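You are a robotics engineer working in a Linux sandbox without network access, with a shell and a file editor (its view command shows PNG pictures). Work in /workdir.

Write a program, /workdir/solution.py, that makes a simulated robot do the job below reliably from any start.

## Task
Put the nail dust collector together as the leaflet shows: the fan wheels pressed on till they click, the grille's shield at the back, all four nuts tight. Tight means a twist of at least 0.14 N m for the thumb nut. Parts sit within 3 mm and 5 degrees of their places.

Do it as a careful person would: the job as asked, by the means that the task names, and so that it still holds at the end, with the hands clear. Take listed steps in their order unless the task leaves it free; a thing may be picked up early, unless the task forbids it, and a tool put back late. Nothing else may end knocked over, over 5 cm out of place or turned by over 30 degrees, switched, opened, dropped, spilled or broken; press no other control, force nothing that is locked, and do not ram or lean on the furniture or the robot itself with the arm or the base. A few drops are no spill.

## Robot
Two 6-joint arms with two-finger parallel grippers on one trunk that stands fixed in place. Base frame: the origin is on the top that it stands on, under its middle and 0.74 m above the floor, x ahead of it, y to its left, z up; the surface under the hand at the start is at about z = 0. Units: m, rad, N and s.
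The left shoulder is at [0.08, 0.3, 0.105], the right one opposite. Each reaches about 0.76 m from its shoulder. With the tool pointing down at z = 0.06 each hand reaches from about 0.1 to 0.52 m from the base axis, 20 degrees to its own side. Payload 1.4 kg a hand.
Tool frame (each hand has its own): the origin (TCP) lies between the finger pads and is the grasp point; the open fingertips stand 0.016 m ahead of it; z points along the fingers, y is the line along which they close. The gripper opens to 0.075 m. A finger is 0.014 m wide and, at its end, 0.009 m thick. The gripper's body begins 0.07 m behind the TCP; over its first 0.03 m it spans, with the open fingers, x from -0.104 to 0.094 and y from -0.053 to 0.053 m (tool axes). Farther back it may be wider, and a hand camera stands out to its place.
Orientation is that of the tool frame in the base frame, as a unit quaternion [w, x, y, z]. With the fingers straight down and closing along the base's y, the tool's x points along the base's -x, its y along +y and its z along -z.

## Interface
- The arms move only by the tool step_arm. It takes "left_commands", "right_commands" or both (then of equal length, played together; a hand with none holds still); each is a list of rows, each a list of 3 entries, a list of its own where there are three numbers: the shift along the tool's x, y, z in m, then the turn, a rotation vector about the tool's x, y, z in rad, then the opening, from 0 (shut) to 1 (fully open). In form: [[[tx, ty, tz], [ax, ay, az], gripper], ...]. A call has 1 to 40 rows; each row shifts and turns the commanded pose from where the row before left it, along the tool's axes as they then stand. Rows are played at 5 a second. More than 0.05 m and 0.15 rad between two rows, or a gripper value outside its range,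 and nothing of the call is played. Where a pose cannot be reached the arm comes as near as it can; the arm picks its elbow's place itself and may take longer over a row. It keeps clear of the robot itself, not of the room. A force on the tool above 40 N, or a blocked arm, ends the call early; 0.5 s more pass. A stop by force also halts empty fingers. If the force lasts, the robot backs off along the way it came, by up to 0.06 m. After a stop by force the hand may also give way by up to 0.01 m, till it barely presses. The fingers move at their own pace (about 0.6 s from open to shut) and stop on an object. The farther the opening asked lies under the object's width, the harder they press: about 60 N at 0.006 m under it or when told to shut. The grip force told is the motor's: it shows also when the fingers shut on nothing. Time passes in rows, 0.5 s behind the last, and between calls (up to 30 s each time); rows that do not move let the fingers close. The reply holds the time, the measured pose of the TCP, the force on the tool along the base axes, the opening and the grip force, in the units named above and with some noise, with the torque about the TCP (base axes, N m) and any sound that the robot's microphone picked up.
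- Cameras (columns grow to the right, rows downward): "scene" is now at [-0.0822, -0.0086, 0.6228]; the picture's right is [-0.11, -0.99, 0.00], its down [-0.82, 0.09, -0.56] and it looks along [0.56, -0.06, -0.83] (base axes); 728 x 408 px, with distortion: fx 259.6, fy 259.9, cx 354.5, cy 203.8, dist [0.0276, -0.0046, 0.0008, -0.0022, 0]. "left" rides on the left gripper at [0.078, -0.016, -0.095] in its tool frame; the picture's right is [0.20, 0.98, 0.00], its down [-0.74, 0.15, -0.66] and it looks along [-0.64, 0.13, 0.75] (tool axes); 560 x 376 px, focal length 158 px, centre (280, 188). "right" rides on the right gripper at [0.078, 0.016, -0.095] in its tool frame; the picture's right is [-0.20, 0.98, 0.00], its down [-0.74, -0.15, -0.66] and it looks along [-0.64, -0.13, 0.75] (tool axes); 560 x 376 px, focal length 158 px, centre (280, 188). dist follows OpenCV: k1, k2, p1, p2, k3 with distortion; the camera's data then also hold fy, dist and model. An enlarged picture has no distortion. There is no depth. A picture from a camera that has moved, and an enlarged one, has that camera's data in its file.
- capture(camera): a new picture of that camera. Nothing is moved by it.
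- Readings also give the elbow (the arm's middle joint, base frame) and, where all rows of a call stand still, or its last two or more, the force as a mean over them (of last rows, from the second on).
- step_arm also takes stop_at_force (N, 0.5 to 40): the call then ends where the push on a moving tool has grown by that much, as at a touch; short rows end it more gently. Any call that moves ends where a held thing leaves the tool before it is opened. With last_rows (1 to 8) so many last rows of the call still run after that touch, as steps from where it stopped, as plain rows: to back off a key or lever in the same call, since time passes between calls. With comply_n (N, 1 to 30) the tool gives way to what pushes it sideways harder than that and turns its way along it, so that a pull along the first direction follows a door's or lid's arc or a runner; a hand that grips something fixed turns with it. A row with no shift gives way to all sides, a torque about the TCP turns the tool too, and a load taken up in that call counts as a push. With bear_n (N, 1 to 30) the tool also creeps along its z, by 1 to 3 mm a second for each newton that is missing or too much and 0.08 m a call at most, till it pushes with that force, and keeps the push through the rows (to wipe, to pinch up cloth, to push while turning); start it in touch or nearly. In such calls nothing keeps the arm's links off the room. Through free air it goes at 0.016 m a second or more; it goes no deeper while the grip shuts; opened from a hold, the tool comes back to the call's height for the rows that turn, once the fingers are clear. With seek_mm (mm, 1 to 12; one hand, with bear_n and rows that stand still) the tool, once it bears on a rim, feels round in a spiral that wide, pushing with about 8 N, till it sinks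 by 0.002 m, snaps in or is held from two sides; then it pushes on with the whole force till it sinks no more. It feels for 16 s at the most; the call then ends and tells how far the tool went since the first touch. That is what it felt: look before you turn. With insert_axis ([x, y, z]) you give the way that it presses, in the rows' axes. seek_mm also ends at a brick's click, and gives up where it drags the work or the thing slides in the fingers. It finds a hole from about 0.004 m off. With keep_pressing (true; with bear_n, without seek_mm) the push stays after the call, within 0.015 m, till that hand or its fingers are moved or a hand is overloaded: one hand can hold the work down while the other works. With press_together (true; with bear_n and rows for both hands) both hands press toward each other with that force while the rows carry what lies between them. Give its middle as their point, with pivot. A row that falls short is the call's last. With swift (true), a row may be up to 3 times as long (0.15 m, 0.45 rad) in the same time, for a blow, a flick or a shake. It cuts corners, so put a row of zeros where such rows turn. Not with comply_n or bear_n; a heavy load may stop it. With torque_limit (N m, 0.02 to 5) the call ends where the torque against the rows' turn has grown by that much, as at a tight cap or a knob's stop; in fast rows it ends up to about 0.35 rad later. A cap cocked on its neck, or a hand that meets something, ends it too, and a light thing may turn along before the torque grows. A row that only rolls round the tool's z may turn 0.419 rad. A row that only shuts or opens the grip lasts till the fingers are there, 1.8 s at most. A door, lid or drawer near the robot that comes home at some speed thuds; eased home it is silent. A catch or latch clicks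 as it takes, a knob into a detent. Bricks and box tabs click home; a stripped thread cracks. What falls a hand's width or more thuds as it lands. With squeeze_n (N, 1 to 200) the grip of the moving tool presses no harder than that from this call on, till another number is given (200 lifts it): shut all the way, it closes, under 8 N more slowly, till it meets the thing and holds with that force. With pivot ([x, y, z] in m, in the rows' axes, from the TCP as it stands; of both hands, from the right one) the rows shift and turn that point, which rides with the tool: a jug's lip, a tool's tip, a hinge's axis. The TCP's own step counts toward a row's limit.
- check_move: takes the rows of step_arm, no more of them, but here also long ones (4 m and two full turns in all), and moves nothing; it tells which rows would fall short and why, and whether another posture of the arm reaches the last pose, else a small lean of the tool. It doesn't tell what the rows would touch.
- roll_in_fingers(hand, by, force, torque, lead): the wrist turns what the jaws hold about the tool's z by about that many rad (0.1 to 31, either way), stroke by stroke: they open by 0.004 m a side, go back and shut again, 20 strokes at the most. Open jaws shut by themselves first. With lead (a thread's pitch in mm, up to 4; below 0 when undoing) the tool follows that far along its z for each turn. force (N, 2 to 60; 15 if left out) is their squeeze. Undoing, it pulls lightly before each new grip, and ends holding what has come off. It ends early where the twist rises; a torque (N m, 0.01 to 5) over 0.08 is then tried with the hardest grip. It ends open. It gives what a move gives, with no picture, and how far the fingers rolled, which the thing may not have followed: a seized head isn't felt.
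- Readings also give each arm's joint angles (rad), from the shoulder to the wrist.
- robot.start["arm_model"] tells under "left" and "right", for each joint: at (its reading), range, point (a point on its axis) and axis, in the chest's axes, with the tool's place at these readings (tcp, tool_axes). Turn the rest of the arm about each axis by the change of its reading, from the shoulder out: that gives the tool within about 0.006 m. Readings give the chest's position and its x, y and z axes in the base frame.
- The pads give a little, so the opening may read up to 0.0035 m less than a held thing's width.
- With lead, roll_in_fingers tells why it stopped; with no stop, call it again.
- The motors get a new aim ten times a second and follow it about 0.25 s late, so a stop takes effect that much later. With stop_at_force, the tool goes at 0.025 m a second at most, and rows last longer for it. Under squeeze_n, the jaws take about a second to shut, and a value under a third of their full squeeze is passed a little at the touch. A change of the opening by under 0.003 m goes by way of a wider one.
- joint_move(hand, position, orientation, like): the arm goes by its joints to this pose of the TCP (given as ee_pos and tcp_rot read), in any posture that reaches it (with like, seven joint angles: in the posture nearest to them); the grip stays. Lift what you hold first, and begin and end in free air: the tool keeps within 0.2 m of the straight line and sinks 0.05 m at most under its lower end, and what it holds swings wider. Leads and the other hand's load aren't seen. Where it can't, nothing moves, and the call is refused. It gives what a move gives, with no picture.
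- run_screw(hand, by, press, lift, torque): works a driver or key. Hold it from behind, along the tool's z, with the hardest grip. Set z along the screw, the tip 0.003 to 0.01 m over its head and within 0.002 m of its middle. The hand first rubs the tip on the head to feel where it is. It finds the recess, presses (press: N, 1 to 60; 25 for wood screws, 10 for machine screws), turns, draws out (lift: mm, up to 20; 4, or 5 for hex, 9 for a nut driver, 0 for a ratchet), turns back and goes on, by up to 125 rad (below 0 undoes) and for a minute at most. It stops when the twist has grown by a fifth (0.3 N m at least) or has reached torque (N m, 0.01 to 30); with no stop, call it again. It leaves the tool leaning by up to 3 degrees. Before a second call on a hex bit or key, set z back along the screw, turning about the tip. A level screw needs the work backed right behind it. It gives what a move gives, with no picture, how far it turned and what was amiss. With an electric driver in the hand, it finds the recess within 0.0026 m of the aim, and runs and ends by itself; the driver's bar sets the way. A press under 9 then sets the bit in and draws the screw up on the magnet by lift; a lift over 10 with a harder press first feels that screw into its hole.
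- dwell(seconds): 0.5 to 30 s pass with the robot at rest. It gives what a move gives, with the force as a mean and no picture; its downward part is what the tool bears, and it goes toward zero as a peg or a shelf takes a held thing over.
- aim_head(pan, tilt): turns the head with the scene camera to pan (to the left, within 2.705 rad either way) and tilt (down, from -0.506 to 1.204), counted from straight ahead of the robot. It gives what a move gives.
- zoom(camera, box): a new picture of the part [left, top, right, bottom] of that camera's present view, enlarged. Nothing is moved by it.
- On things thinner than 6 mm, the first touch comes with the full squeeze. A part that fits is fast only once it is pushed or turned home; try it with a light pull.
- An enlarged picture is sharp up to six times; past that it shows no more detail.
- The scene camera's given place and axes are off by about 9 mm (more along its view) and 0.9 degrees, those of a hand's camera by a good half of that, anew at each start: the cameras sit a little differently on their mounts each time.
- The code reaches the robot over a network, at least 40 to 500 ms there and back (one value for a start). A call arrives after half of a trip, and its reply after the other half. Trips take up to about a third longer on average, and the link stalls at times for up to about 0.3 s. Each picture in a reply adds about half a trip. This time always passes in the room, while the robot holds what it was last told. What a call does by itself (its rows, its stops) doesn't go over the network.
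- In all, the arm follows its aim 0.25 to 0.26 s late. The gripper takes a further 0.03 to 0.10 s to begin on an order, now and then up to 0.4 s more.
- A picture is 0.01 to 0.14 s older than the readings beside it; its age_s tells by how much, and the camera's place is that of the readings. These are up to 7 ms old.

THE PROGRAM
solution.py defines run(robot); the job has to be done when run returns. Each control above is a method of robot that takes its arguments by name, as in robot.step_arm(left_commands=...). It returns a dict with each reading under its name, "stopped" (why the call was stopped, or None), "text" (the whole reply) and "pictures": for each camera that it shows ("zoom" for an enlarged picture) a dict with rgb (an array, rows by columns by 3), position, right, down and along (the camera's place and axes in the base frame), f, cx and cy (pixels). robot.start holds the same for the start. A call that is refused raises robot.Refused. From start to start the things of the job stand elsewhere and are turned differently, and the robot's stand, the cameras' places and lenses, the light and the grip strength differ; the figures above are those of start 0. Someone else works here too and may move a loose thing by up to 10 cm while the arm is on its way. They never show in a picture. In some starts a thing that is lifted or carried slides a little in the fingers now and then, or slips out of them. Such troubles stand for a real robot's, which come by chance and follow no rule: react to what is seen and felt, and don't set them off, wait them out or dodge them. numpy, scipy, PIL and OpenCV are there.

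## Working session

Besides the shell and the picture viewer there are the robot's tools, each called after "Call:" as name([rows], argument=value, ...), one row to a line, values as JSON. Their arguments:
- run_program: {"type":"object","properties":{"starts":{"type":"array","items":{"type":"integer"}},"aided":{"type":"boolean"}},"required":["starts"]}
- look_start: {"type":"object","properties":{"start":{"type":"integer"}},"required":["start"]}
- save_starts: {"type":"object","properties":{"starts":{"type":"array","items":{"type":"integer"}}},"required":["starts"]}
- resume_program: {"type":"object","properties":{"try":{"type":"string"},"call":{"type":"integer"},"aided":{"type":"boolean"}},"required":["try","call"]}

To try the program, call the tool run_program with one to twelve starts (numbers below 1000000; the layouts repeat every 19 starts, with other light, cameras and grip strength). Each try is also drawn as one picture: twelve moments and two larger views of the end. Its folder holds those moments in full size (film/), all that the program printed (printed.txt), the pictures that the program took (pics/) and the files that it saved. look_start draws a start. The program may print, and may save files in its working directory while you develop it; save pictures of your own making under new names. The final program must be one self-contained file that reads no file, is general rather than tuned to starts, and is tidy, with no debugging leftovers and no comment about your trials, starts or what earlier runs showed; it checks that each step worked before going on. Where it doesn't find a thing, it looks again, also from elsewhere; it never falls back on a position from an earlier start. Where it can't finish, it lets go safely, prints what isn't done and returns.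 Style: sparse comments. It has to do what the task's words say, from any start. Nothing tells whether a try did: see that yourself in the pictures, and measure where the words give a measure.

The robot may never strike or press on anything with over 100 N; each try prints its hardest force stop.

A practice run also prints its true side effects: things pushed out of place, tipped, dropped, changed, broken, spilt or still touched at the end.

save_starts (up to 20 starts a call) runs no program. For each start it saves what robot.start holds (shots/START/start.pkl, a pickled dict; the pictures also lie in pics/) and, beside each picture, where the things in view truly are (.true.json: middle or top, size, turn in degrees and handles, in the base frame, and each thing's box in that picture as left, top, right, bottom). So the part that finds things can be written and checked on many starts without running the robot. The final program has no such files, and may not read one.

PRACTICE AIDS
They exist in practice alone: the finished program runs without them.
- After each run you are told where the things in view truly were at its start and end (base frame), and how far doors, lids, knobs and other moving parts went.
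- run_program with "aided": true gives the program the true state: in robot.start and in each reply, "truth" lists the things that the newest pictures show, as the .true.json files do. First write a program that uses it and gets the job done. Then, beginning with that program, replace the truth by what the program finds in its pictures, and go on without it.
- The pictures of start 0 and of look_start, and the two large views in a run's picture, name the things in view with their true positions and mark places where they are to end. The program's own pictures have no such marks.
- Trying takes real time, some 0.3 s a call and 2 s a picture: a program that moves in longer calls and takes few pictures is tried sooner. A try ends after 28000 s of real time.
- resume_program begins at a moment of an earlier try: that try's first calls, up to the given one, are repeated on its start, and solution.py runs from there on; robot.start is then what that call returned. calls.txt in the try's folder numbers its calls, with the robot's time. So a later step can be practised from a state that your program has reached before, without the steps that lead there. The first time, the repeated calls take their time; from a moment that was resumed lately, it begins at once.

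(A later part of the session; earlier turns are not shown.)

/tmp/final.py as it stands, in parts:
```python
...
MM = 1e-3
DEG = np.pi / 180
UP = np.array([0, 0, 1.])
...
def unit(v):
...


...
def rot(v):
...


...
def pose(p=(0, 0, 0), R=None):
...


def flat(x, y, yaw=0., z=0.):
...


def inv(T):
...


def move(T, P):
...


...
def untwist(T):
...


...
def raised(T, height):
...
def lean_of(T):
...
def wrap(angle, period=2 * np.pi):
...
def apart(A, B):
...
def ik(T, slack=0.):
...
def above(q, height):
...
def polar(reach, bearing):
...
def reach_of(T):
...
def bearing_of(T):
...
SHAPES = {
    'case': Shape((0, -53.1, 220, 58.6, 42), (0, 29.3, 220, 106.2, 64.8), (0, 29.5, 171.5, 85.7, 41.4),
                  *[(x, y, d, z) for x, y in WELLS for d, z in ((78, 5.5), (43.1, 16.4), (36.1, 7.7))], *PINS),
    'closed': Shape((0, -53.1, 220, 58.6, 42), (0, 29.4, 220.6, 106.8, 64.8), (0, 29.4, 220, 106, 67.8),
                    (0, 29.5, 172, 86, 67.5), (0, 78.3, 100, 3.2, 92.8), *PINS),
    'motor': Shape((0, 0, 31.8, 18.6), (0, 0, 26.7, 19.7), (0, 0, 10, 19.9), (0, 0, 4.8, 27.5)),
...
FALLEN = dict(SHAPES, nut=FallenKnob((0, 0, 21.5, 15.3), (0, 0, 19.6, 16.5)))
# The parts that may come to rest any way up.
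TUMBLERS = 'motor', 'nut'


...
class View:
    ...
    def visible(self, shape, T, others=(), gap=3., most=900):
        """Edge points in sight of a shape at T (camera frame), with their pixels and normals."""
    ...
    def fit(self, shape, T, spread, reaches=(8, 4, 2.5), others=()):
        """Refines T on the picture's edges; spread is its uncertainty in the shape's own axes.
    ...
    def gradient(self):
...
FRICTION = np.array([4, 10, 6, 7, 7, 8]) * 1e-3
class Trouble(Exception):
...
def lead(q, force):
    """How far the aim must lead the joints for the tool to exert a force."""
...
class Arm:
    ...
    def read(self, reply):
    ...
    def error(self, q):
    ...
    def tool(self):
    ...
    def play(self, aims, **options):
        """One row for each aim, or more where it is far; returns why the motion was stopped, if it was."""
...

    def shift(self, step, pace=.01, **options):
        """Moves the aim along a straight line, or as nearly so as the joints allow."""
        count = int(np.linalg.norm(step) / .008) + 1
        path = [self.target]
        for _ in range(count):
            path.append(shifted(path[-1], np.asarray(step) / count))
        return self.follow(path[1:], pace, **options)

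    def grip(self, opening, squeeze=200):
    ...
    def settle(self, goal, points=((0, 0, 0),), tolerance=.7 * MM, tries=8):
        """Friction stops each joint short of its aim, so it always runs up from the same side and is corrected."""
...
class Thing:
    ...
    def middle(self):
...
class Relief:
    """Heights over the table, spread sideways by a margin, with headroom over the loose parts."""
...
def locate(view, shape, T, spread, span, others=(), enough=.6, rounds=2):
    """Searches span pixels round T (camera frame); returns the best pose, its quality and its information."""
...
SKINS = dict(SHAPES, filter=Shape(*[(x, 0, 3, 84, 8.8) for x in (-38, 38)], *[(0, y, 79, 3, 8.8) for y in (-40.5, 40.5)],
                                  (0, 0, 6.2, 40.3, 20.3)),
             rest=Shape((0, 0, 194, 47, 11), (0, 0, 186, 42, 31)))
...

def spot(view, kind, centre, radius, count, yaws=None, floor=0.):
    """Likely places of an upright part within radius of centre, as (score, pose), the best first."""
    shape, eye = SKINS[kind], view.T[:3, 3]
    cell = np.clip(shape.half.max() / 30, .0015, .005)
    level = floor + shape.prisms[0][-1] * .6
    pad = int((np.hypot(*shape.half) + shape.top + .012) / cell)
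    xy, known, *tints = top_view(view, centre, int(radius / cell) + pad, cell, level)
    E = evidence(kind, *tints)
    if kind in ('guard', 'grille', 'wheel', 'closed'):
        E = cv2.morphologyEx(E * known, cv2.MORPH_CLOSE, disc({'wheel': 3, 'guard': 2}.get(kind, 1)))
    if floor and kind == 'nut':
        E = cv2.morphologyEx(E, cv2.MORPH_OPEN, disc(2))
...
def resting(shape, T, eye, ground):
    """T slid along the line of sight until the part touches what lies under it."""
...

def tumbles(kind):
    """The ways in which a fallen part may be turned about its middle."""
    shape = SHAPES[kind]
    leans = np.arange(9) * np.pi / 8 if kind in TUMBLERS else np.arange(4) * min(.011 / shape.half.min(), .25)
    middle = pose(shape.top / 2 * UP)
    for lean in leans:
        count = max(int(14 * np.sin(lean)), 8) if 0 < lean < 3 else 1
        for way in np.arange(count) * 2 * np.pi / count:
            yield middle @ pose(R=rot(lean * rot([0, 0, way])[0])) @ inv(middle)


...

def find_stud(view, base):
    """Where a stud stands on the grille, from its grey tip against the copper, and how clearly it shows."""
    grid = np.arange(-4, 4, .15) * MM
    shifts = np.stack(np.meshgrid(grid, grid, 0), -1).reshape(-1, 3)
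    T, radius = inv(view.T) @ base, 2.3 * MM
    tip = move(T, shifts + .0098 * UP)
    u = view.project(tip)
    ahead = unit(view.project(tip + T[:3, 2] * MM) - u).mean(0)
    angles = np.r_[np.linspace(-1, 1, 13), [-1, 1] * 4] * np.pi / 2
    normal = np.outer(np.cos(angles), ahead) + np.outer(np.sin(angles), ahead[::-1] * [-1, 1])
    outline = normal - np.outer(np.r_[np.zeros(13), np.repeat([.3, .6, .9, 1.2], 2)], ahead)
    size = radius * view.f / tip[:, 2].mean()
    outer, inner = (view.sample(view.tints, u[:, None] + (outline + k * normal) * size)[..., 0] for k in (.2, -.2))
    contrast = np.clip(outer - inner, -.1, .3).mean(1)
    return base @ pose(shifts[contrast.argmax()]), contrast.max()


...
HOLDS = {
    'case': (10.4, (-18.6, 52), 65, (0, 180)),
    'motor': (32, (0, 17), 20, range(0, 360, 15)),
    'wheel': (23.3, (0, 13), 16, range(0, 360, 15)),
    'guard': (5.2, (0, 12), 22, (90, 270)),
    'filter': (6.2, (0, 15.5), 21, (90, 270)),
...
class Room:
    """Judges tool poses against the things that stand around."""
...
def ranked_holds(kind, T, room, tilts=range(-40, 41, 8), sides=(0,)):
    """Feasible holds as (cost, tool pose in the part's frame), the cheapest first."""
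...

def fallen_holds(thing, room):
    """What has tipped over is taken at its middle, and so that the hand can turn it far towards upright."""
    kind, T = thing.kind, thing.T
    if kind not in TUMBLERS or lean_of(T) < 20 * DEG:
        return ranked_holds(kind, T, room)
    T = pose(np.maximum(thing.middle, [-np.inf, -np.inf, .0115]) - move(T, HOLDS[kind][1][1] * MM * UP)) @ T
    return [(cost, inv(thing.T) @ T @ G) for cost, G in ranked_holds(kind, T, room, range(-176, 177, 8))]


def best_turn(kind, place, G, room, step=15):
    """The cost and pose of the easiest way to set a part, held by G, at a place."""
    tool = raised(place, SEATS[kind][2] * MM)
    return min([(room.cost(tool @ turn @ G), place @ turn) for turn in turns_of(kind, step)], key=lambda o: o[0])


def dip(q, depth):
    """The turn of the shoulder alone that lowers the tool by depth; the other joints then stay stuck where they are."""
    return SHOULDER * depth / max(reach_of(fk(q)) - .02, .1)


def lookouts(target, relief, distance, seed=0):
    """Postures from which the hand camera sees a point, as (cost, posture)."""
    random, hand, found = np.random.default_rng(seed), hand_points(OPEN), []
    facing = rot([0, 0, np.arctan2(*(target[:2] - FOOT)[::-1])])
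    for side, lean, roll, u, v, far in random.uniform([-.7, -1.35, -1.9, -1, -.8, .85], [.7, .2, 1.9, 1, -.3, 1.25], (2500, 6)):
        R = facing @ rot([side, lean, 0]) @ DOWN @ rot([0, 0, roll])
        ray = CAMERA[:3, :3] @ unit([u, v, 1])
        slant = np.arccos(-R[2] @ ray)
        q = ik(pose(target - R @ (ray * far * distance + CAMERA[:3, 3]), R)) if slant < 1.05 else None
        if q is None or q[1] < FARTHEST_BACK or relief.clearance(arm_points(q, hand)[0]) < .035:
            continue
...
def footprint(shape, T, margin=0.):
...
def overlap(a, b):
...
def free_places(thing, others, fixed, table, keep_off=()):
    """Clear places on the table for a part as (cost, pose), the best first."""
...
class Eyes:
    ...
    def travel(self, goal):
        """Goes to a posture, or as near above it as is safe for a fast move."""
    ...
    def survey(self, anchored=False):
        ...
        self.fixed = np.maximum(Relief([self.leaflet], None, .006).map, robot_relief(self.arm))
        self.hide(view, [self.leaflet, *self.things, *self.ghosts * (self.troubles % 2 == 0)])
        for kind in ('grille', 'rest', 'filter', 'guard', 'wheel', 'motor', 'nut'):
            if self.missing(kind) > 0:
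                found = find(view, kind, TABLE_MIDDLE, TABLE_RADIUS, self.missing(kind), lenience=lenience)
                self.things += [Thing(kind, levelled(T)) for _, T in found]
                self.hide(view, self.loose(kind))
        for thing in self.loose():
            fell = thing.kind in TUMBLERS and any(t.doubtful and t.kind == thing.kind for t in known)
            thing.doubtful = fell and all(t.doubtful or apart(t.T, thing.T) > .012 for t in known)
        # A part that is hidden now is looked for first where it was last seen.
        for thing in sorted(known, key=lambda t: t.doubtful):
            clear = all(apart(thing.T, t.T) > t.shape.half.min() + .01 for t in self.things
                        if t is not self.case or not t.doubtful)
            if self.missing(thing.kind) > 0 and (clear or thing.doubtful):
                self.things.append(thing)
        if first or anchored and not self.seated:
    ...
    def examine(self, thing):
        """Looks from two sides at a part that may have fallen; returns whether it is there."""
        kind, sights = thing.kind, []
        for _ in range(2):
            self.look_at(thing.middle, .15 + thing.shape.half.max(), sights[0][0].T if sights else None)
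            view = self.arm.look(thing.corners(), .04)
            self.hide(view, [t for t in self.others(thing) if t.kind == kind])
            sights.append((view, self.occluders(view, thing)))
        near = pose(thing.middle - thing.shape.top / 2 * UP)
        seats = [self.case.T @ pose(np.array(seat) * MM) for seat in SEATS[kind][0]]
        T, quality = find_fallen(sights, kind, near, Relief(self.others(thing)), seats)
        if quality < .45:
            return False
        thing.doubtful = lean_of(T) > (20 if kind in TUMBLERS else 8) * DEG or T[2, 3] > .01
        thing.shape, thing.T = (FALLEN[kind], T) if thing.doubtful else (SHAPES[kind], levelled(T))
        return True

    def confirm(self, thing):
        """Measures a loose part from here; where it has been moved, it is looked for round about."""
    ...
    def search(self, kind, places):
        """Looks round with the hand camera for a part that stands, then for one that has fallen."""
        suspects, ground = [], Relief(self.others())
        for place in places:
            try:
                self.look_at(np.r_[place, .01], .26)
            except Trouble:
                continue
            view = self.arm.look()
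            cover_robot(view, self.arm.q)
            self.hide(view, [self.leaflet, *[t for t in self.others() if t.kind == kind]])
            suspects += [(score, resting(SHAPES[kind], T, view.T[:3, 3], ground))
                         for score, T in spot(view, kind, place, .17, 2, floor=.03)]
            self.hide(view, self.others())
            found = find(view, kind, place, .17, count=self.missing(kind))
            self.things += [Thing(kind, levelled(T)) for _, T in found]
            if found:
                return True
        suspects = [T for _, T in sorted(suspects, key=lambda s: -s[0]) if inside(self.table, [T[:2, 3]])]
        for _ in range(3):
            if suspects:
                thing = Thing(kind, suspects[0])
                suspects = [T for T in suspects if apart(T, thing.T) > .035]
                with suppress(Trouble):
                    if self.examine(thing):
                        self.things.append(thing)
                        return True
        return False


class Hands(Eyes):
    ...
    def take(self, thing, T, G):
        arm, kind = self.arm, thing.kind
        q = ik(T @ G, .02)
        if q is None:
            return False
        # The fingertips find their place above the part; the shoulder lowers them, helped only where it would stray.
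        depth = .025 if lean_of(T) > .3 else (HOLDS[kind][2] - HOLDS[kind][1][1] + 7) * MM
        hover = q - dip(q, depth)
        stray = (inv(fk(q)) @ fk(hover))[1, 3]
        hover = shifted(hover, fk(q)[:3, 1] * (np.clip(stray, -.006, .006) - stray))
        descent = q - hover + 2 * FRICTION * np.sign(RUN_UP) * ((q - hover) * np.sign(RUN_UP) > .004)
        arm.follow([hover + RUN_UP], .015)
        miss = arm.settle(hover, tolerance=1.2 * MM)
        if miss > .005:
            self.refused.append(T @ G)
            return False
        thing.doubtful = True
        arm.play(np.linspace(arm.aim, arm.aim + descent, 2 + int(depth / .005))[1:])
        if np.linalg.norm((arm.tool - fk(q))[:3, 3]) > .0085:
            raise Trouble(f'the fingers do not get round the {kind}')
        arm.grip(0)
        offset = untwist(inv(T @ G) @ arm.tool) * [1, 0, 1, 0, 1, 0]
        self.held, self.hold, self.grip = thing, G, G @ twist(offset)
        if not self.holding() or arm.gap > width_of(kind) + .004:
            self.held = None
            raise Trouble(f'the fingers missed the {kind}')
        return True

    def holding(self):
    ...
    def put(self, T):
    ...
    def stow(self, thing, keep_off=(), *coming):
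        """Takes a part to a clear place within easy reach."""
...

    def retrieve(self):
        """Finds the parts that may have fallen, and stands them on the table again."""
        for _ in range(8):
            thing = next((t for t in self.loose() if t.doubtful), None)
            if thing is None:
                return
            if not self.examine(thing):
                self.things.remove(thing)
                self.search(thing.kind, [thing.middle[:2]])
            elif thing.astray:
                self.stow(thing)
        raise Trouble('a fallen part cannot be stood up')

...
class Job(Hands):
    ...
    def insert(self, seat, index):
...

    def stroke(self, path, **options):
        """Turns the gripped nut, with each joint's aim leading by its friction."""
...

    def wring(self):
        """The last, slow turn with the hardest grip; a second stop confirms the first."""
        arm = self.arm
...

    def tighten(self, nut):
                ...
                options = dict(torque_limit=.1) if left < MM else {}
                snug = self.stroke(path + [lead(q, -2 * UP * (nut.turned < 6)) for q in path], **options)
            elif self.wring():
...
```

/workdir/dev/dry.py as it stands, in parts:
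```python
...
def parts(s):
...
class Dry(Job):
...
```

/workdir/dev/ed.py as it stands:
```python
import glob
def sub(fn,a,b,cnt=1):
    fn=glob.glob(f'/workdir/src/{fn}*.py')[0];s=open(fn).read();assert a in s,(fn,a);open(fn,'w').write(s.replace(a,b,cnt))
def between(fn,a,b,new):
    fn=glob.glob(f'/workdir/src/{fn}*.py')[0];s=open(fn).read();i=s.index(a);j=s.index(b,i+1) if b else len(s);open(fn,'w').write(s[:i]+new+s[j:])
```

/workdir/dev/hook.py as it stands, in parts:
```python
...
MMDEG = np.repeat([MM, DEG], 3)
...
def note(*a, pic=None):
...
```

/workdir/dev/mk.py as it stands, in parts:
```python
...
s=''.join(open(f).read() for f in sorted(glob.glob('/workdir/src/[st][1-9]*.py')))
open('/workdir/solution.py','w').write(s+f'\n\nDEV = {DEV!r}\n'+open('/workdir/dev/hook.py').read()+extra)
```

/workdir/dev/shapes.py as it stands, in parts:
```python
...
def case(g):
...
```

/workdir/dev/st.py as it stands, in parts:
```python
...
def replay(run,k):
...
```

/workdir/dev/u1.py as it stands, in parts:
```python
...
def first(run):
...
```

View /workdir/view/a.png

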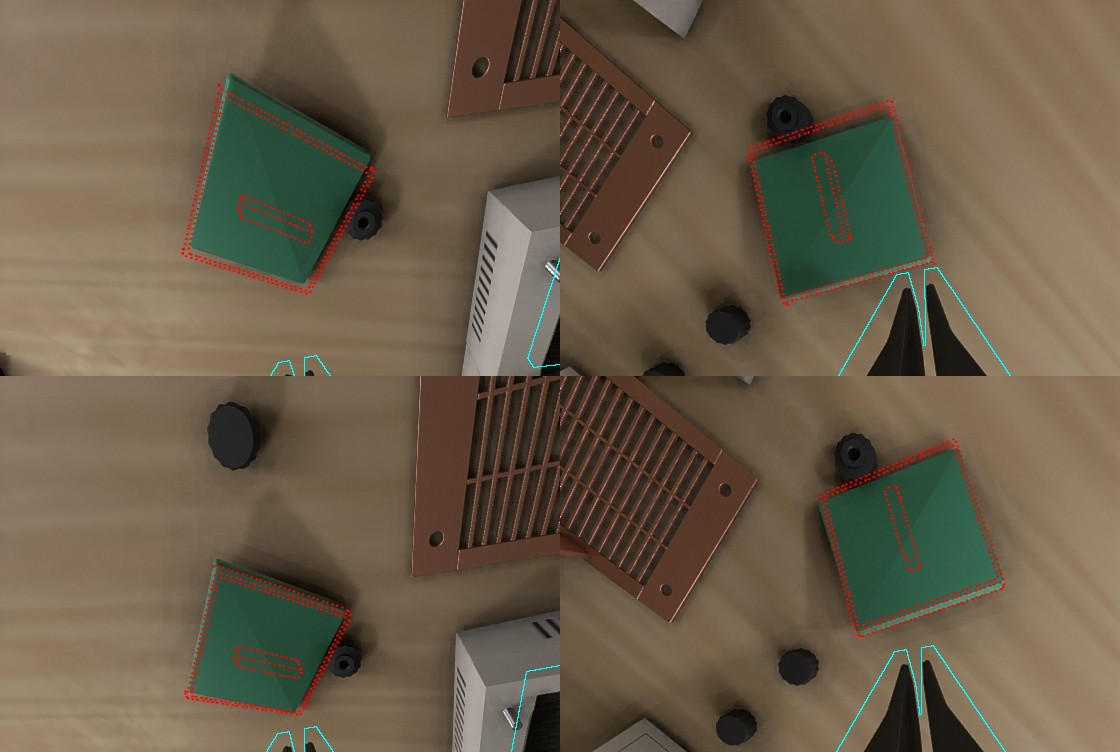

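```bash
cd /workdir; cat > /tmp/p.py <<'E'
import sys; sys.path.insert(0,'/workdir/dev')
from ed import *
sub('s2',"""# The parts that may come to rest any way up.
TUMBLERS = 'motor', 'nut'
""","""# The parts that may come to rest any way up, and those that may land on their backs.
TUMBLERS, PLATES = ('motor', 'nut'), ('guard', 'filter', 'grille')
""")
sub('s7','''def spot(view, kind, centre, radius, count, yaws=None, floor=0.):
    """Likely places of an upright part within radius of centre, as (score, pose), the best first."""
    shape, eye = SKINS[kind], view.T[:3, 3]
''','''def spot(view, kind, centre, radius, count, yaws=None, floor=0., skins=SKINS):
    """Likely places of an upright part within radius of centre, as (score, pose), the best first."""
    shape, eye = skins[kind], view.T[:3, 3]
''')
between('s7','def tumbles(kind):','def find_stud(','''def spot_fallen(view, kind, centre, radius, count, floor):
    """From below, a filter is green all over."""
    found = [spot(view, kind, centre, radius, count, None, floor, skins) for skins in [SKINS, SHAPES][:1 + (kind == 'filter')]]
    return sum(found, [])


def tumbles(kind):
    """The ways in which a fallen part may be turned about its middle."""
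    shape, turns = SHAPES[kind], []
    leans = np.arange(9) * np.pi / 8 if kind in TUMBLERS else np.arange(4) * min(.011 / shape.half.min(), .25)
    for lean in leans:
        count = max(int(14 * np.sin(lean)), 8) if 0 < lean < 3 else 1
        turns += [rot(lean * rot([0, 0, way])[0]) for way in np.arange(count) * 2 * np.pi / count]
    if kind in PLATES:
        back = rot([np.pi - .25, 0, 0] if kind == 'grille' else [0, np.pi - .27, 0])
        turns += [rot([0, 0, yaw * DEG]) @ back for yaw in range(0, 360, 90 if kind == 'filter' else 180)]
    return [pose(shape.top / 2 * UP, R) @ pose(-shape.top / 2 * UP) for R in turns]


def find_fallen(sights, kind, near, ground, likely):
    """How a fallen part lies and how well that matches, from views paired with what may hide it in them."""
    shape = FALLEN[kind]

    def match(view, others, T, slack):
        spread = np.array([.004, .004, .004, .12, .12, .001 if shape.round else .08]) * slack
        seen, quality, _ = locate(view, shape, inv(view.T) @ T, spread, 15, others, rounds=0)
        # The longer the edges that a pose explains, the likelier it is.
        return len(view.visible(shape, seen, others)[0]) * seen[2, 3] / view.f * (quality - .25), quality, view.T @ seen

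    guesses = []
    for view, others in sights:
        for _, place in spot_fallen(view, kind, near[:2, 3], .045, 1, max(near[2, 3], MM)):
            fits = [match(view, others, resting(shape, place @ tumble, view.T[:3, 3], ground), 1) for tumble in tumbles(kind)]
            guesses += [T for _, _, T in sorted(fits, key=lambda fit: -fit[0])[:6]]
    best = -np.inf, 0, near
    for T in guesses + [T for T in likely if apart(T, near) < .05]:
        fits = [(0, 0, T)]
        for slack, (view, others) in product((.7, .25), sights):
            fits.append(match(view, others, fits[-1][2], slack))
        score, quality = np.mean([fit[:2] for fit in fits[-len(sights):]], 0)
        best = max(best, (score, quality, fits[-1][2]), key=lambda fit: fit[0])
    return best[2], best[1]


''')
sub('s9',"spot(view, kind, place, .17, 2, floor=.03)]","spot_fallen(view, kind, place, .17, 2, .03)]")
sub('s9',"find_fallen(sights, kind, near, Relief(self.others(thing)), seats)","find_fallen(sights, kind, near, Relief(self.others(thing)), [thing.T, *seats])")
sub('s9',"fell = thing.kind in TUMBLERS and any(","fell = any(")
between('s8','def fallen_holds(','def best_turn(','''def fallen_holds(thing, room):
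    """What has tipped over is taken at its middle, so that the hand can turn it far; the rest as deep as there is room."""
    kind, T = thing.kind, thing.T
    if kind in TUMBLERS and lean_of(T) > 20 * DEG:
        poses = [pose(np.maximum(thing.middle, [-np.inf, -np.inf, .0115]) - move(T, HOLDS[kind][1][1] * MM * UP)) @ T]
    else:
        poses = [T @ pose(share * (HOLDS[kind][2] - HOLDS[kind][1][1] + 5) * MM * UP) for share in (0, .25, .5)]
    tilts = range(-176, 177, 8) if len(poses) == 1 else range(-40, 41, 8)
    return [(cost + 2 * i, inv(T) @ P @ G) for i, P in enumerate(poses) for cost, G in ranked_holds(kind, P, room, tilts)]


def pinches(thing, room):
    """Holds on the rim of an overturned plate, as (cost, the tool's pose as it reaches in, and once the plate lies in line)."""
    half, options = np.r_[thing.shape.half, thing.shape.prisms[0][-1] / 2], []
    for side, along, swing, dive, roll in product(range(0, 360, 90), (-.7, 0, .7), (-35, 0, 35), (10, 20, 30, 40), (0, 180)):
        rim = pose(rot([0, 0, side * DEG]) @ [along, 1, 1] * half, rot([0, 0, (side + swing) * DEG]) @ rot([np.pi / 2, 0, 0]))
        G = rim @ pose(.008 * UP, rot([-dive * DEG, 0, 0])) @ flat(0, 0, roll * DEG, -.008)
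        cost = room.cost(thing.T @ G) + dive / 10 + abs(swing) / 35 + abs(along)
        if cost < np.inf:
            options.append((cost + room.cost(thing.T @ G @ pose(-.03 * UP)), G, rim @ flat(0, 0, roll * DEG)))
    return sorted(options, key=lambda o: o[0])


def propped(shape, place, G):
    """A plate pinched by G, standing steeply on its far edge, so that it falls flat at a place when let go."""
    T = place @ pose(R=rot(np.cross(UP, G[:3, 2]) * 50 * DEG))
    return raised(T, -move(T, shape.sole)[:, 2].min())


''')
sub('s4','''    def shift(self, step''','''    def glide(self, path, **options):
        """One row for each posture after the first, with each joint's aim leading by its friction."""
        aims = path - [self.error(q) for q in path] + FRICTION * np.tanh(np.gradient(path, axis=0) / .002)
        return self.play(aims[1:], **options)

    def shift(self, step''')
between('t1','    def stroke(self, path','    def wring(','')
sub('t1',"snug = self.stroke(path + [lead(q, -2 * UP * (nut.turned < 6)) for q in path], **options)",
 "snug = 'torque' in (arm.glide(path + [lead(q, -2 * UP * (nut.turned < 6)) for q in path], **options) or '')")
sub('s9','''        self.held = None
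        arm.shift(UP * height)
''','''        self.held = None
        pinched = abs(self.grip[2, 1]) > .9
        arm.shift(unit(arm.tool[:3, 2] * [-1, -1, -.45]) * .05 if pinched else UP * height)
''')
sub('s9','''    def retrieve(self):''','''    def turn_over(self, thing):
        """Pinches an overturned plate by its raised rim and lays it down the right way up."""
        arm, gap = self.arm, thing.shape.prisms[0][-1] + .016
        room = Room(self.others(thing), self.fixed, gap, (.002, .006, .012))
        places = free_places(thing, self.others(thing), self.fixed, self.table)
        options = [(cost + extra + room.cost(T @ pinch), G, pinch, T) for cost, G, pinch in pinches(thing, room)[:8]
                   for extra, place in places[::3] for T in [propped(thing.shape, place, pinch)]]
        cost, G, pinch, place = min(options, key=lambda o: o[0], default=[np.inf] * 4)
        if cost == np.inf:
            raise Trouble(f'the {thing.kind} cannot be turned over')
        note('turn over', round(cost, 1), (thing.T @ G)[:3, 2:].T * 1000, place[:3, 3] / MM)
        arm.opening = gap
        self.travel(above(ik(thing.T @ G @ pose(-.03 * UP)), .025))
        T = self.confirm(thing)
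        path = np.array([ik(T @ G @ pose(depth * UP), .1) for depth in np.linspace(-.03, 0, 9)])
        arm.settle(path[0], tolerance=1.5 * MM)
        arm.glide(path)
        note('at grasp', thing.kind, untwist(inv(T @ G) @ arm.tool) / MMDEG)
        arm.grip(0, 10)
        self.held, self.hold, self.grip, self.source = thing, pinch, pinch, place
        arm.shift(UP * .025, .005)
        arm.grip(0)
        note('pinched', arm.gap / MM)
        self.put(place)

    def retrieve(self):''')
sub('s9','''            elif thing.astray:
                self.stow(thing)
''','''            elif thing.astray:
                (self.turn_over if thing.kind in PLATES and thing.T[2, 2] < 0 else self.stow)(thing)
''')
E
python3 /tmp/p.py; python3 dev/final.py /tmp/final.py; cat dev/u20.py | head -60; cat dev/dry.py | head -70
```

```text
never used: []
long lines: 0 of 2428
import os,sys; os.chdir('/workdir'); sys.path.insert(0,'dev')
from dry import *
run='keep/044_start55'
for k in (16,):
    v,seen,r=replay(run,k);j=Dry(parts(17));j.things=[j.case];j.case.T=flat(.517,-.233,-42*DEG)
    for kw in ({},dict(depth=.008,lean=.05)):
        T,q=j.measure(j.case,v,**kw);print(k,q,T[:3,3],lean_of(T)/DEG)
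j=Dry(parts(17))
end=dict(case=[(.517,-.233,-42)],motor=[(.347,-.239,0),(.264,.062,0)],wheel=[(.247,-.321,0),(.429,-.342,0)],nut=[(.43,-.175,0),(.334,-.301,0),(.405,-.132,0),(.366,-.024,0)])
for kind,ps in end.items():
    for t,p in zip([t for t in j.things if t.kind==kind],ps): t.T=flat(p[0],p[1],p[2]*DEG)
print([(round(c,1),round(yaw_of(G)/DEG)) for c,G in j.holds(j.case)])
for c,T,cl in case_places(j.case,j.loose(),[],j.fixed,j.table)[:8]: print(round(c,1),round(reach_of(T),2),round(bearing_of(T)/DEG),round(yaw_of(T)/DEG),[t.kind for t in cl])
import os,sys; os.chdir('/workdir'); sys.path.insert(0,'dev')
from st import *
import lib; lib.note=note; lib.MMDEG=MMDEG
from lay import layout
from t21 import top
TABLE=state('runs/038_start10/state144.z').table;STAND[:]=0
def parts(s):
    th=layout(s)
    for f in glob.glob(f'runs/038_start{s}/log.pkl')+[f for f in glob.glob('runs/04*/log.pkl')+glob.glob('runs/039*/log.pkl') if int(f.split('start')[1].split('/')[0])%19==s][:1]:
        for n,name,k,r in pickle.load(open(f,'rb'))[0][:40]:
            for t in r.get('truth',[]):
                if not any(t['name']==u['name'] and np.abs(np.subtract(t['centre'],u['centre'])).max()<.03 for u in th) and sum(t['name']==u['name'] for u in th)<len(SEATS.get(t['name'].split()[-1],[[0]])[0]): th.append(t)
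    return [Thing(t['name'].split()[-1],flat(*t['centre'][:2],t['yaw']*DEG)) for t in th if t['name'].split()[-1] in SHAPES]
class FakeArm:
    gap=opening=OPEN;target=PARK;q=PARK
    def allows(s,q,o): return True
    def error(s,q): return 0*q
class Dry(Job):
    def __init__(s,things):
        s.arm=FakeArm();s.leaflet=[t for t in things if t.kind=='leaflet'][0];pass
        s.things=[t for t in things if t is not s.leaflet];s.case=[t for t in things if t.kind=='case'][0];s.seated={}
        s.fixed=np.maximum(Relief([s.leaflet],None,.006).map,robot_relief(s.arm));s.held=None;s.troubles=0;s.refused=[];s.random=np.random.default_rng(0);s.log=[];s.marks=[]
        s.table=cv2.convexHull(np.vstack([TABLE,[FOOT * [1, -1], (-.05, -.15)]]+[footprint(t.shape,t.T,-.005) for t in s.things]).astype(np.float32))[:,0]
    def travel(s,goal):
        p=plan_travel(s.arm.target,goal,s.hand(),s.others(),s.fixed,lambda p:True)
        if p is None: raise Trouble('no way')
        s.arm.target=s.arm.q=goal
    def pick(s,t,G):
        s.arm.gap=s.arm.opening=min(width_of(t.kind)+.022,OPEN);q=ik(t.T@G);s.travel(above(q,.045));s.held,s.grip=t,G;s.arm.target=above(q,.03);s.arm.gap=s.arm.opening=width_of(t.kind)
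        c=s.room(t,.022).cost(t.T@G)
        if c>2.6: s.log.append(f'{t.kind}@{c:.1f}')
        return True
    def put(s,T):
        s.travel(above(ik(T@s.grip,.03),.025));s.log.append('stow-'+s.held.kind[:3]);s.held.T=T;s.held=None
    def drag(s,t,step):
        room=Room(s.others(t),s.fixed,0)
        for k,step in enumerate((step,step/2,step/4)):
            T=plan_press(t,step,room)
            if T is not None:break
        else: raise Trouble('no press')
        s.arm.gap=s.arm.opening=0;q=ik(T);s.travel(above(q,.035));t.T=pose(step)@t.T;s.arm.target=above(ik(pose(step)@T),.05)
        s.log.append(f'drag-{t.kind[:3]}({np.linalg.norm(step)*100:.0f}{"!"*k} q1={q[0]:.2f} t{np.arccos(-T[2,2])/DEG:.0f})')
    def carry_case(s,place):
        g=ik(place@s.grip,.03)
        if plan_travel(s.arm.target,above(g,.02),s.hand(),s.others(),s.fixed,lambda p:True,.022) is None: raise Trouble('no way case')
        s.held=None;s.set_case(place);s.arm.target=above(g,.05)
    def calibrate(s,n):pass
    def survey(s,anchored=False):pass
    def search(s,k,p): raise LookupError
    def hiding_places(s): return []
    def preview(s,tool): s.travel(above(ik(tool),.02))
    def insert(s,seat,index):
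        t=s.held;cost,place=best_turn(t.kind,s.case.T@seat,s.grip,s.seat_room(t),3)
        if cost>2.2: s.log.append(f'seat-{t.kind}:{cost:.1f}')
        seat=inv(s.case.T)@place;s.travel(above(ik(place@s.grip,.03),max(.088-seat[2,3],.03)));t.seat=seat;t.T=place;s.seated[t.kind,index]=t;s.held=None;t.fast=t.kind not in('wheel','nut')
    def click(s,w):
        G=pose((w.shape.top+TIP)*UP,DOWN);c,T=best_turn('wheel',w.T,G,s.room(w,-width_of('wheel')),5)
        if c>1.3: s.log.append(f'click:{c:.1f}')
    def tighten(s,n):
        k=len(s.free_turns(n))
        if k<22: s.log.append(f'turns:{k}')
def dry(s,seed=None):
    things=parts(s);t0=time.time();tag=''
    if seed is not None:
        r=np.random.default_rng(seed*19+s)
        for _ in range(99):
            t=r.choice([t for t in things if t.kind not in('leaflet',)]);a=r.uniform(0,7);d=r.uniform(.05,.1);T=pose([d*np.cos(a),d*np.sin(a),0])@t.T
            if inside(TABLE,[T[:2,3]]) and reach_of(T)>.1 and np.hypot(*T[:2,3])>.09 and not any(overlap(footprint(t.shape,T,.005),footprint(u.shape,u.T))>0 for u in things if u is not t): t.T=T;tag=f'{t.kind}->{T[:2,3].round(2)}';break
    j=Dry(things)
    try:
```

```bash
cd /workdir; cat dev/st.py | head -50; cat > dev/u21.py <<'E'
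import os,sys; os.chdir('/workdir'); sys.path.insert(0,'dev')
from dry import *
run='keep/046_start105'
ground=Relief([])
for ks,near in (((105,106),(390.2,-241.1,16.5)),((117,118),(349.6,-263.2,16.5))):
    sights=[(replay(run,k)[0],[]) for k in ks]
    t=time.time();T,q=find_fallen(sights,'filter',pose(np.array(near)*MM),ground,[]);print(round(q,2),T[:3,3]/MM,lean_of(T)/DEG,T[:3,:3].round(2).tolist(),time.time()-t)
    ims=[]
    for v,_ in sights:
        im=v.rgb.copy()
        for p in v.visible(SHAPES['filter'],inv(v.T)@T,(),5)[1]: cv2.circle(im,tuple(np.rint(p).astype(int)),1,(255,0,0),-1)
        ims.append(im)
    cv2.imwrite(f'view/f{ks[0]}.png',np.hstack(ims)[...,::-1])
cv2.imwrite('view/a.png',np.vstack([cv2.imread(f'view/f{k}.png') for k in (105,117)]))
for k in (104,112):
    v=replay(run,k)[0]
    print([(round(s,2),(T[:2,3]/MM).round().tolist()) for s,T in spot_fallen(v,'filter',np.array([.34,-.15]),.17,2,.03)])
E
python3 dev/u21.py
```

```text
from lib import *
import zlib
for _f in sorted(glob.glob('/workdir/src/t[1-9]*.py')): exec(compile(open(_f).read(),_f,'exec'))
_h=open('/workdir/dev/hook.py').read();exec(_h[_h.index('def _restore'):_h.index('def run')])
MMDEG=np.repeat([MM,DEG],3)
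def note(*a,**k): pass
def state(fn):
    n,s,w=pickle.loads(zlib.decompress(open(fn,'rb').read()));j=_restore(s,{});j.calibration.apply();return j
def replay(run,k):
    log,views=pickle.load(open(run+'/log.pkl','rb'));_,n,T,f,c,seen,gap,mount=[v for v in views if v[0]==k][0]
    calls=[l[0] for l in log if l[1] in('zoom','capture')];fns=sorted(glob.glob(run+'/pics/*.png'),key=lambda x:int(x.split('/')[-1].split('_')[0]))[-len(calls):]
    fn=fns[max(i for i,c in enumerate(calls) if c<=n)]
    v=View(load(fn));v.T=T
    for side in (-1, 1):
        v.cover(move(inv(mount), np.array([(x, side * (gap / MM / 2 + y), z) for z, xs, ys in ((18, (-9, 9), (0, 5)), (-20, (-45, 14), (0, 10)), (-66, (-70, 17), (0, 27))) for x in xs for y in ys]) * MM))
    return v,seen,[l for l in log if l[0]<=n and 'right_ee_pos' in l[3]][-1][3]

def truth(run,k,name):
    log,views=pickle.load(open(run+'/log.pkl','rb'));n=[v for v in views if v[0]==k][0][1]
    r=[l for l in log if l[0]<=n and l[1] in('zoom','capture')][-1][3]
    return [t for t in r['truth'] if t['name'].endswith(name)]
def overlay(v,shape,T,others=(),gamma=1):
    im=np.clip((v.rgb/np.percentile(v.rgb,99.5))**gamma*255,0,255).astype(np.uint8)
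    if T is not None:
        for p in v.visible(shape,T,others,5)[1]: cv2.circle(im,tuple(np.rint(p*16).astype(int)),9,(255,0,0),-1,cv2.LINE_AA,4)
    return im
def sheet(ims,cols=3,fn='view/a.png'):
    ims=list(ims)+[0*ims[0]]*(-len(ims)%cols)
    cv2.imwrite('/workdir/'+fn,np.vstack([np.hstack(ims[i:i+cols]) for i in range(0,len(ims),cols)])[...,::-1])
0.47 [ 381.61 -243.24   19.26] 163.53345812513166 [[-0.29, 0.95, 0.09], [0.92, 0.3, -0.27], [-0.28, 0.0, -0.96]] 12.835543632507324
0.46 [ 379.17 -243.56   26.03] 158.09036690092097 [[-0.28, 0.95, 0.11], [0.89, 0.3, -0.35], [-0.37, 0.0, -0.93]] 13.093117475509644
[(0.23, [260.0, -75.0]), (0.23, [391.0, -234.0]), (0.85, [384.0, -235.0])]
[(0.25, [342.0, -261.0]), (0.24, [276.0, -60.0]), (0.79, [370.0, -244.0]), (0.17, [283.0, -62.0])]
```

View /workdir/view/a.png

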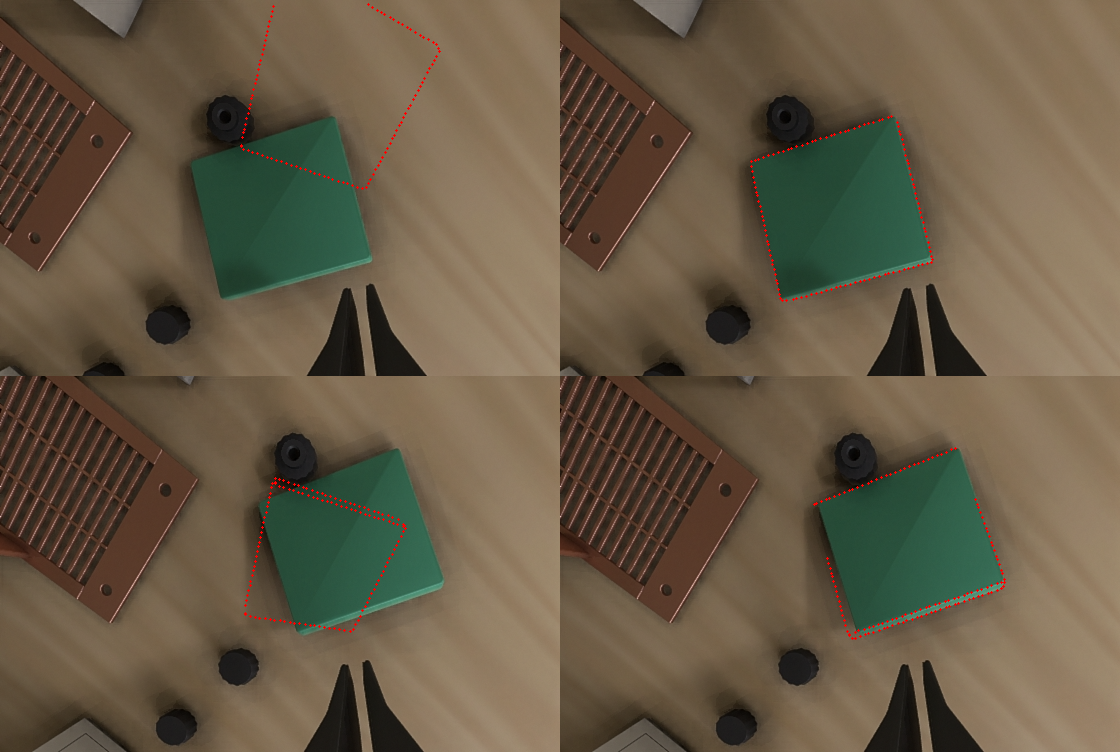

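```bash
cd /workdir; python3 - <<'E'
s=open('dev/st.py').read()
s=s.replace("def replay(run,k):","def replay(run,k,back=0):").replace("if c<=n)]\n    v=View","if c<=n)-back]\n    v=View")
open('dev/st.py','w').write(s)
E
sed -i 's/sights=\[(replay(run,k)\[0\],\[\]) for k in ks\]/sights=[(replay(run,k,b)[0],[]) for k,b in zip(ks,(1,0))]/' dev/u21.py; python3 dev/u21.py
```

```text
0.87 [ 381.62 -243.24   19.17] 163.58936866665707 [[-0.29, 0.95, 0.08], [0.92, 0.3, -0.27], [-0.28, -0.0, -0.96]] 13.188925504684448
0.51 [ 382.14 -246.52   20.26] 17.804027931224976 [[-0.29, -0.95, -0.08], [0.91, -0.3, 0.29], [-0.31, 0.01, 0.95]] 12.631970405578613
[(0.23, [260.0, -75.0]), (0.23, [391.0, -234.0]), (0.85, [384.0, -235.0])]
[(0.25, [342.0, -261.0]), (0.24, [276.0, -60.0]), (0.79, [370.0, -244.0]), (0.17, [283.0, -62.0])]
```

View /workdir/view/a.png

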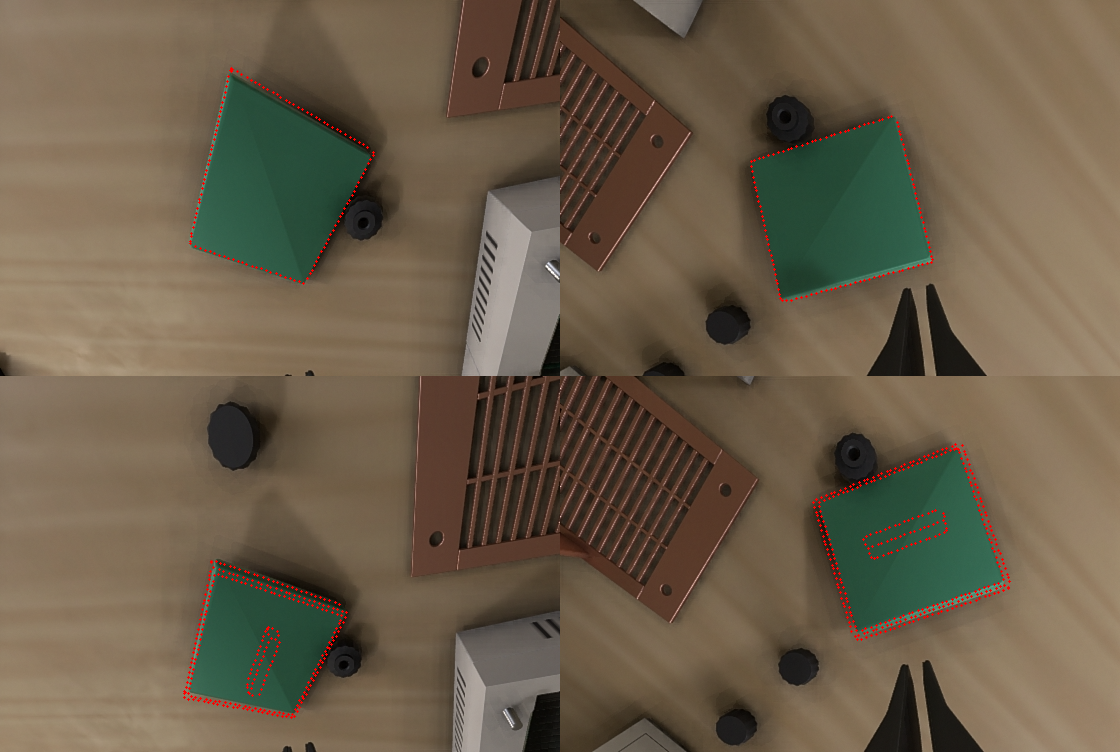

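```bash
cd /workdir; cat > /tmp/p.py <<'E'
import sys; sys.path.insert(0,'/workdir/dev')
from ed import *
sub('s7',"""        return len(view.visible(shape, seen, others)[0]) * seen[2, 3] / view.f * (quality - .25), quality, view.T @ seen
""","""        length = len(view.visible(shape, seen, others)[0]) * seen[2, 3] / view.f
        return length * (quality - .25) ** (1 if kind in TUMBLERS else 3), quality, view.T @ seen
""")
E
python3 /tmp/p.py; export OMP_NUM_THREADS=1 OPENBLAS_NUM_THREADS=1; python3 dev/u21.py | head -2 &
cat > dev/u22.py <<'E'
import os,sys; os.chdir('/workdir'); sys.path.insert(0,'dev')
from dry import *
r=np.random.default_rng(1)
class Stop(Exception): pass
for kind in ('filter','filter','guard','grille'):
  res=[]
  for n in range(14 if kind=='filter' else 8):
    j=Dry(parts(10));t=[t for t in j.things if t.kind==kind][0];j.things=[j.case,t];j.case.T=flat(.254,-.027,146*DEG)
    sh=t.shape
    while 1:
        xy=polar(r.uniform(.22,.48),r.uniform(-.4,.6));yaw=r.uniform(0,7)
        if overlap(footprint(sh,flat(*xy,yaw),.01),footprint(j.case.shape,j.case.T))==0: break
    back={'filter':rot([0,np.pi-16.4*DEG,0]),'guard':rot([0,np.pi-13*DEG,0]),'grille':rot([np.pi-13.6*DEG,0,0])}[kind]
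    T=flat(*xy,yaw)@pose(R=back);T=raised(T,-move(T,sh.skin)[:,2].min());t.T=T
    gap=sh.prisms[0][-1]+.016;room=Room(j.others(t),j.fixed,gap,(.002,.006,.012));t0=time.time()
    P=pinches(t,room);places=free_places(t,j.others(t),j.fixed,j.table)
    options=[(cost+extra+room.cost(T@pinch),G,pinch,T) for cost,G,pinch in P[:8] for extra,place in places[::3] for T in [propped(sh,place,pinch)]]
    cost,G,pinch,place=min(options,key=lambda o:o[0],default=[np.inf]*4)
    out=-t.T[:3,2]*[1,1,0]
    if cost<np.inf:
        j.arm.gap=j.arm.opening=gap
        try:
            j.travel(above(ik(t.T@G@pose(-.03*UP)),.025));j.held,j.grip=t,pinch;j.arm.target=above(ik(t.T@G),.055);j.arm.gap=j.arm.opening=.008
            j.travel(above(ik(place@pinch),.025));ok='ok'
        except Trouble as e: ok=str(e)
        print(kind,'reach',round(reach_of(t.T),2),'slope az',round(wrap(np.arctan2(out[1],out[0])-bearing_of(t.T))/DEG),'n',len(P),'cost',round(P[0][0],1),round(cost,1),'dive',round(np.arccos(G[:3,2]@pinch[:3,2])/DEG),'h',round((t.T@G)[2,3]/MM),'put h',round((place@pinch)[2,3]/MM),ok,round(time.time()-t0,1))
    else: print(kind,'reach',round(reach_of(t.T),2),'slope az',round(wrap(np.arctan2(out[1],out[0])-bearing_of(t.T))/DEG),'n',len(P),'NONE')
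E
python3 dev/u22.py; wait
```

```text
0.87 [ 381.62 -243.24   19.17] 163.58936866665707 [[-0.29, 0.95, 0.08], [0.92, 0.3, -0.27], [-0.28, -0.0, -0.96]] 16.18991470336914
0.78 [ 379.36 -243.35   24.28] 158.9903497173569 [[-0.28, 0.95, 0.11], [0.89, 0.3, -0.34], [-0.36, 0.0, -0.93]] 13.903855800628662
filter reach 0.47 slope az -5 n 49 cost 1.8 3.5 dive 10 h 28 put h 63 ok 1.5
filter reach 0.44 slope az 40 n 36 cost 1.7 3.3 dive 10 h 28 put h 63 ok 1.6
filter reach 0.23 slope az 16 n 21 cost 4.8 6.3 dive 30 h 31 put h 83 ok 1.9
filter reach 0.34 slope az -3 n 11 cost 4.2 5.5 dive 30 h 31 put h 70 ok 1.9
filter reach 0.27 slope az 129 n 4 cost 5.0 6.3 dive 30 h 31 put h 58 ok 1.5
filter reach 0.29 slope az -152 n 3 cost 6.8 8.1 dive 40 h 29 put h 60 ok 1.1
filter reach 0.47 slope az 18 n 43 cost 1.4 3.1 dive 10 h 28 put h 63 ok 1.2
filter reach 0.29 slope az -137 n 9 cost 4.7 6.1 dive 40 h 29 put h 67 ok 1.1
filter reach 0.35 slope az 86 n 3 cost 5.7 7.0 dive 40 h 32 put h 63 ok 0.9
filter reach 0.42 slope az 176 n 3 cost 5.6 7.1 dive 40 h 29 put h 67 ok 0.9
filter reach 0.23 slope az -3 n 11 cost 6.4 7.8 dive 40 h 32 put h 63 ok 1.5
filter reach 0.24 slope az 148 n 10 cost 6.0 7.4 dive 40 h 32 put h 70 ok 1.3
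filter reach 0.37 slope az 165 n 2 cost 4.8 6.2 dive 40 h 29 put h 67 ok 0.9
filter reach 0.35 slope az 116 n 15 cost 3.8 5.2 dive 20 h 30 put h 70 ok 1.2
filter reach 0.42 slope az 154 n 2 cost 9.7 11.2 dive 40 h 29 put h 60 ok 1.0
filter reach 0.27 slope az -179 n 4 cost 4.9 6.4 dive 40 h 29 put h 67 ok 0.9
filter reach 0.44 slope az -18 n 8 cost 4.4 6.0 dive 30 h 31 put h 70 ok 1.2
filter reach 0.29 slope az 101 n 0 NONE
filter reach 0.41 slope az -92 n 1 NONE
filter reach 0.28 slope az 129 n 11 cost 4.7 6.1 dive 30 h 31 put h 70 ok 1.2
filter reach 0.47 slope az 28 n 32 cost 3.0 4.7 dive 20 h 30 put h 63 ok 1.2
filter reach 0.45 slope az 55 n 29 cost 2.2 3.8 dive 20 h 30 put h 63 ok 1.2
filter reach 0.23 slope az 173 n 8 cost 5.7 7.1 dive 40 h 29 put h 67 ok 1.2
filter reach 0.43 slope az 57 n 19 cost 2.2 3.8 dive 20 h 30 put h 63 ok 1.2
filter reach 0.44 slope az 170 n 1 cost 6.8 8.4 dive 40 h 29 put h 60 ok 0.8
filter reach 0.26 slope az -52 n 13 cost 4.0 5.3 dive 40 h 32 put h 63 ok 1.0
filter reach 0.4 slope az -8 n 34 cost 3.3 4.6 dive 20 h 30 put h 63 ok 1.1
filter reach 0.22 slope az -3 n 5 cost 9.0 10.5 dive 40 h 32 put h 83 ok 0.9
guard reach 0.25 slope az -41 n 11 cost 6.8 8.4 dive 40 h 44 put h 113 ok 7.8
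guard reach 0.41 slope az -22 n 21 cost 4.7 6.2 dive 40 h 39 put h 65 ok 1.3
guard reach 0.45 slope az 132 n 11 cost 3.9 5.5 dive 30 h 38 put h 65 ok 1.1
guard reach 0.31 slope az -110 n 1 cost 6.5 7.9 dive 40 h 44 put h 113 ok 0.8
guard reach 0.48 slope az -68 n 33 cost 2.8 4.6 dive 10 h 41 put h 126 ok 1.1
guard reach 0.24 slope az 134 n 2 cost 7.8 9.3 dive 40 h 44 put h 113 ok 0.7
guard reach 0.4 slope az -14 n 31 cost 3.7 5.2 dive 30 h 43 put h 131 ok 1.0
guard reach 0.33 slope az -12 n 27 cost 4.9 6.2 dive 30 h 38 put h 117 ok 1.1
grille reach 0.31 slope az -125 n 3 cost 5.8 7.1 dive 40 h 32 put h 82 ok 0.8
grille reach 0.25 slope az -145 n 3 cost 6.6 8.3 dive 40 h 32 put h 82 ok 0.8
grille reach 0.3 slope az -34 n 11 cost 4.1 5.4 dive 30 h 31 put h 116 ok 1.0
grille reach 0.47 slope az 26 n 27 cost 1.3 3.1 dive 10 h 28 put h 82 ok 1.1
grille reach 0.42 slope az 87 n 16 cost 3.7 5.2 dive 20 h 30 put h 116 ok 1.1
grille reach 0.4 slope az 115 n 10 cost 4.7 6.1 dive 30 h 31 put h 116 ok 2.0
grille reach 0.35 slope az 154 n 0 NONE
grille reach 0.42 slope az 143 n 4 cost 4.7 6.2 dive 40 h 28 put h 169 ok 0.8
```

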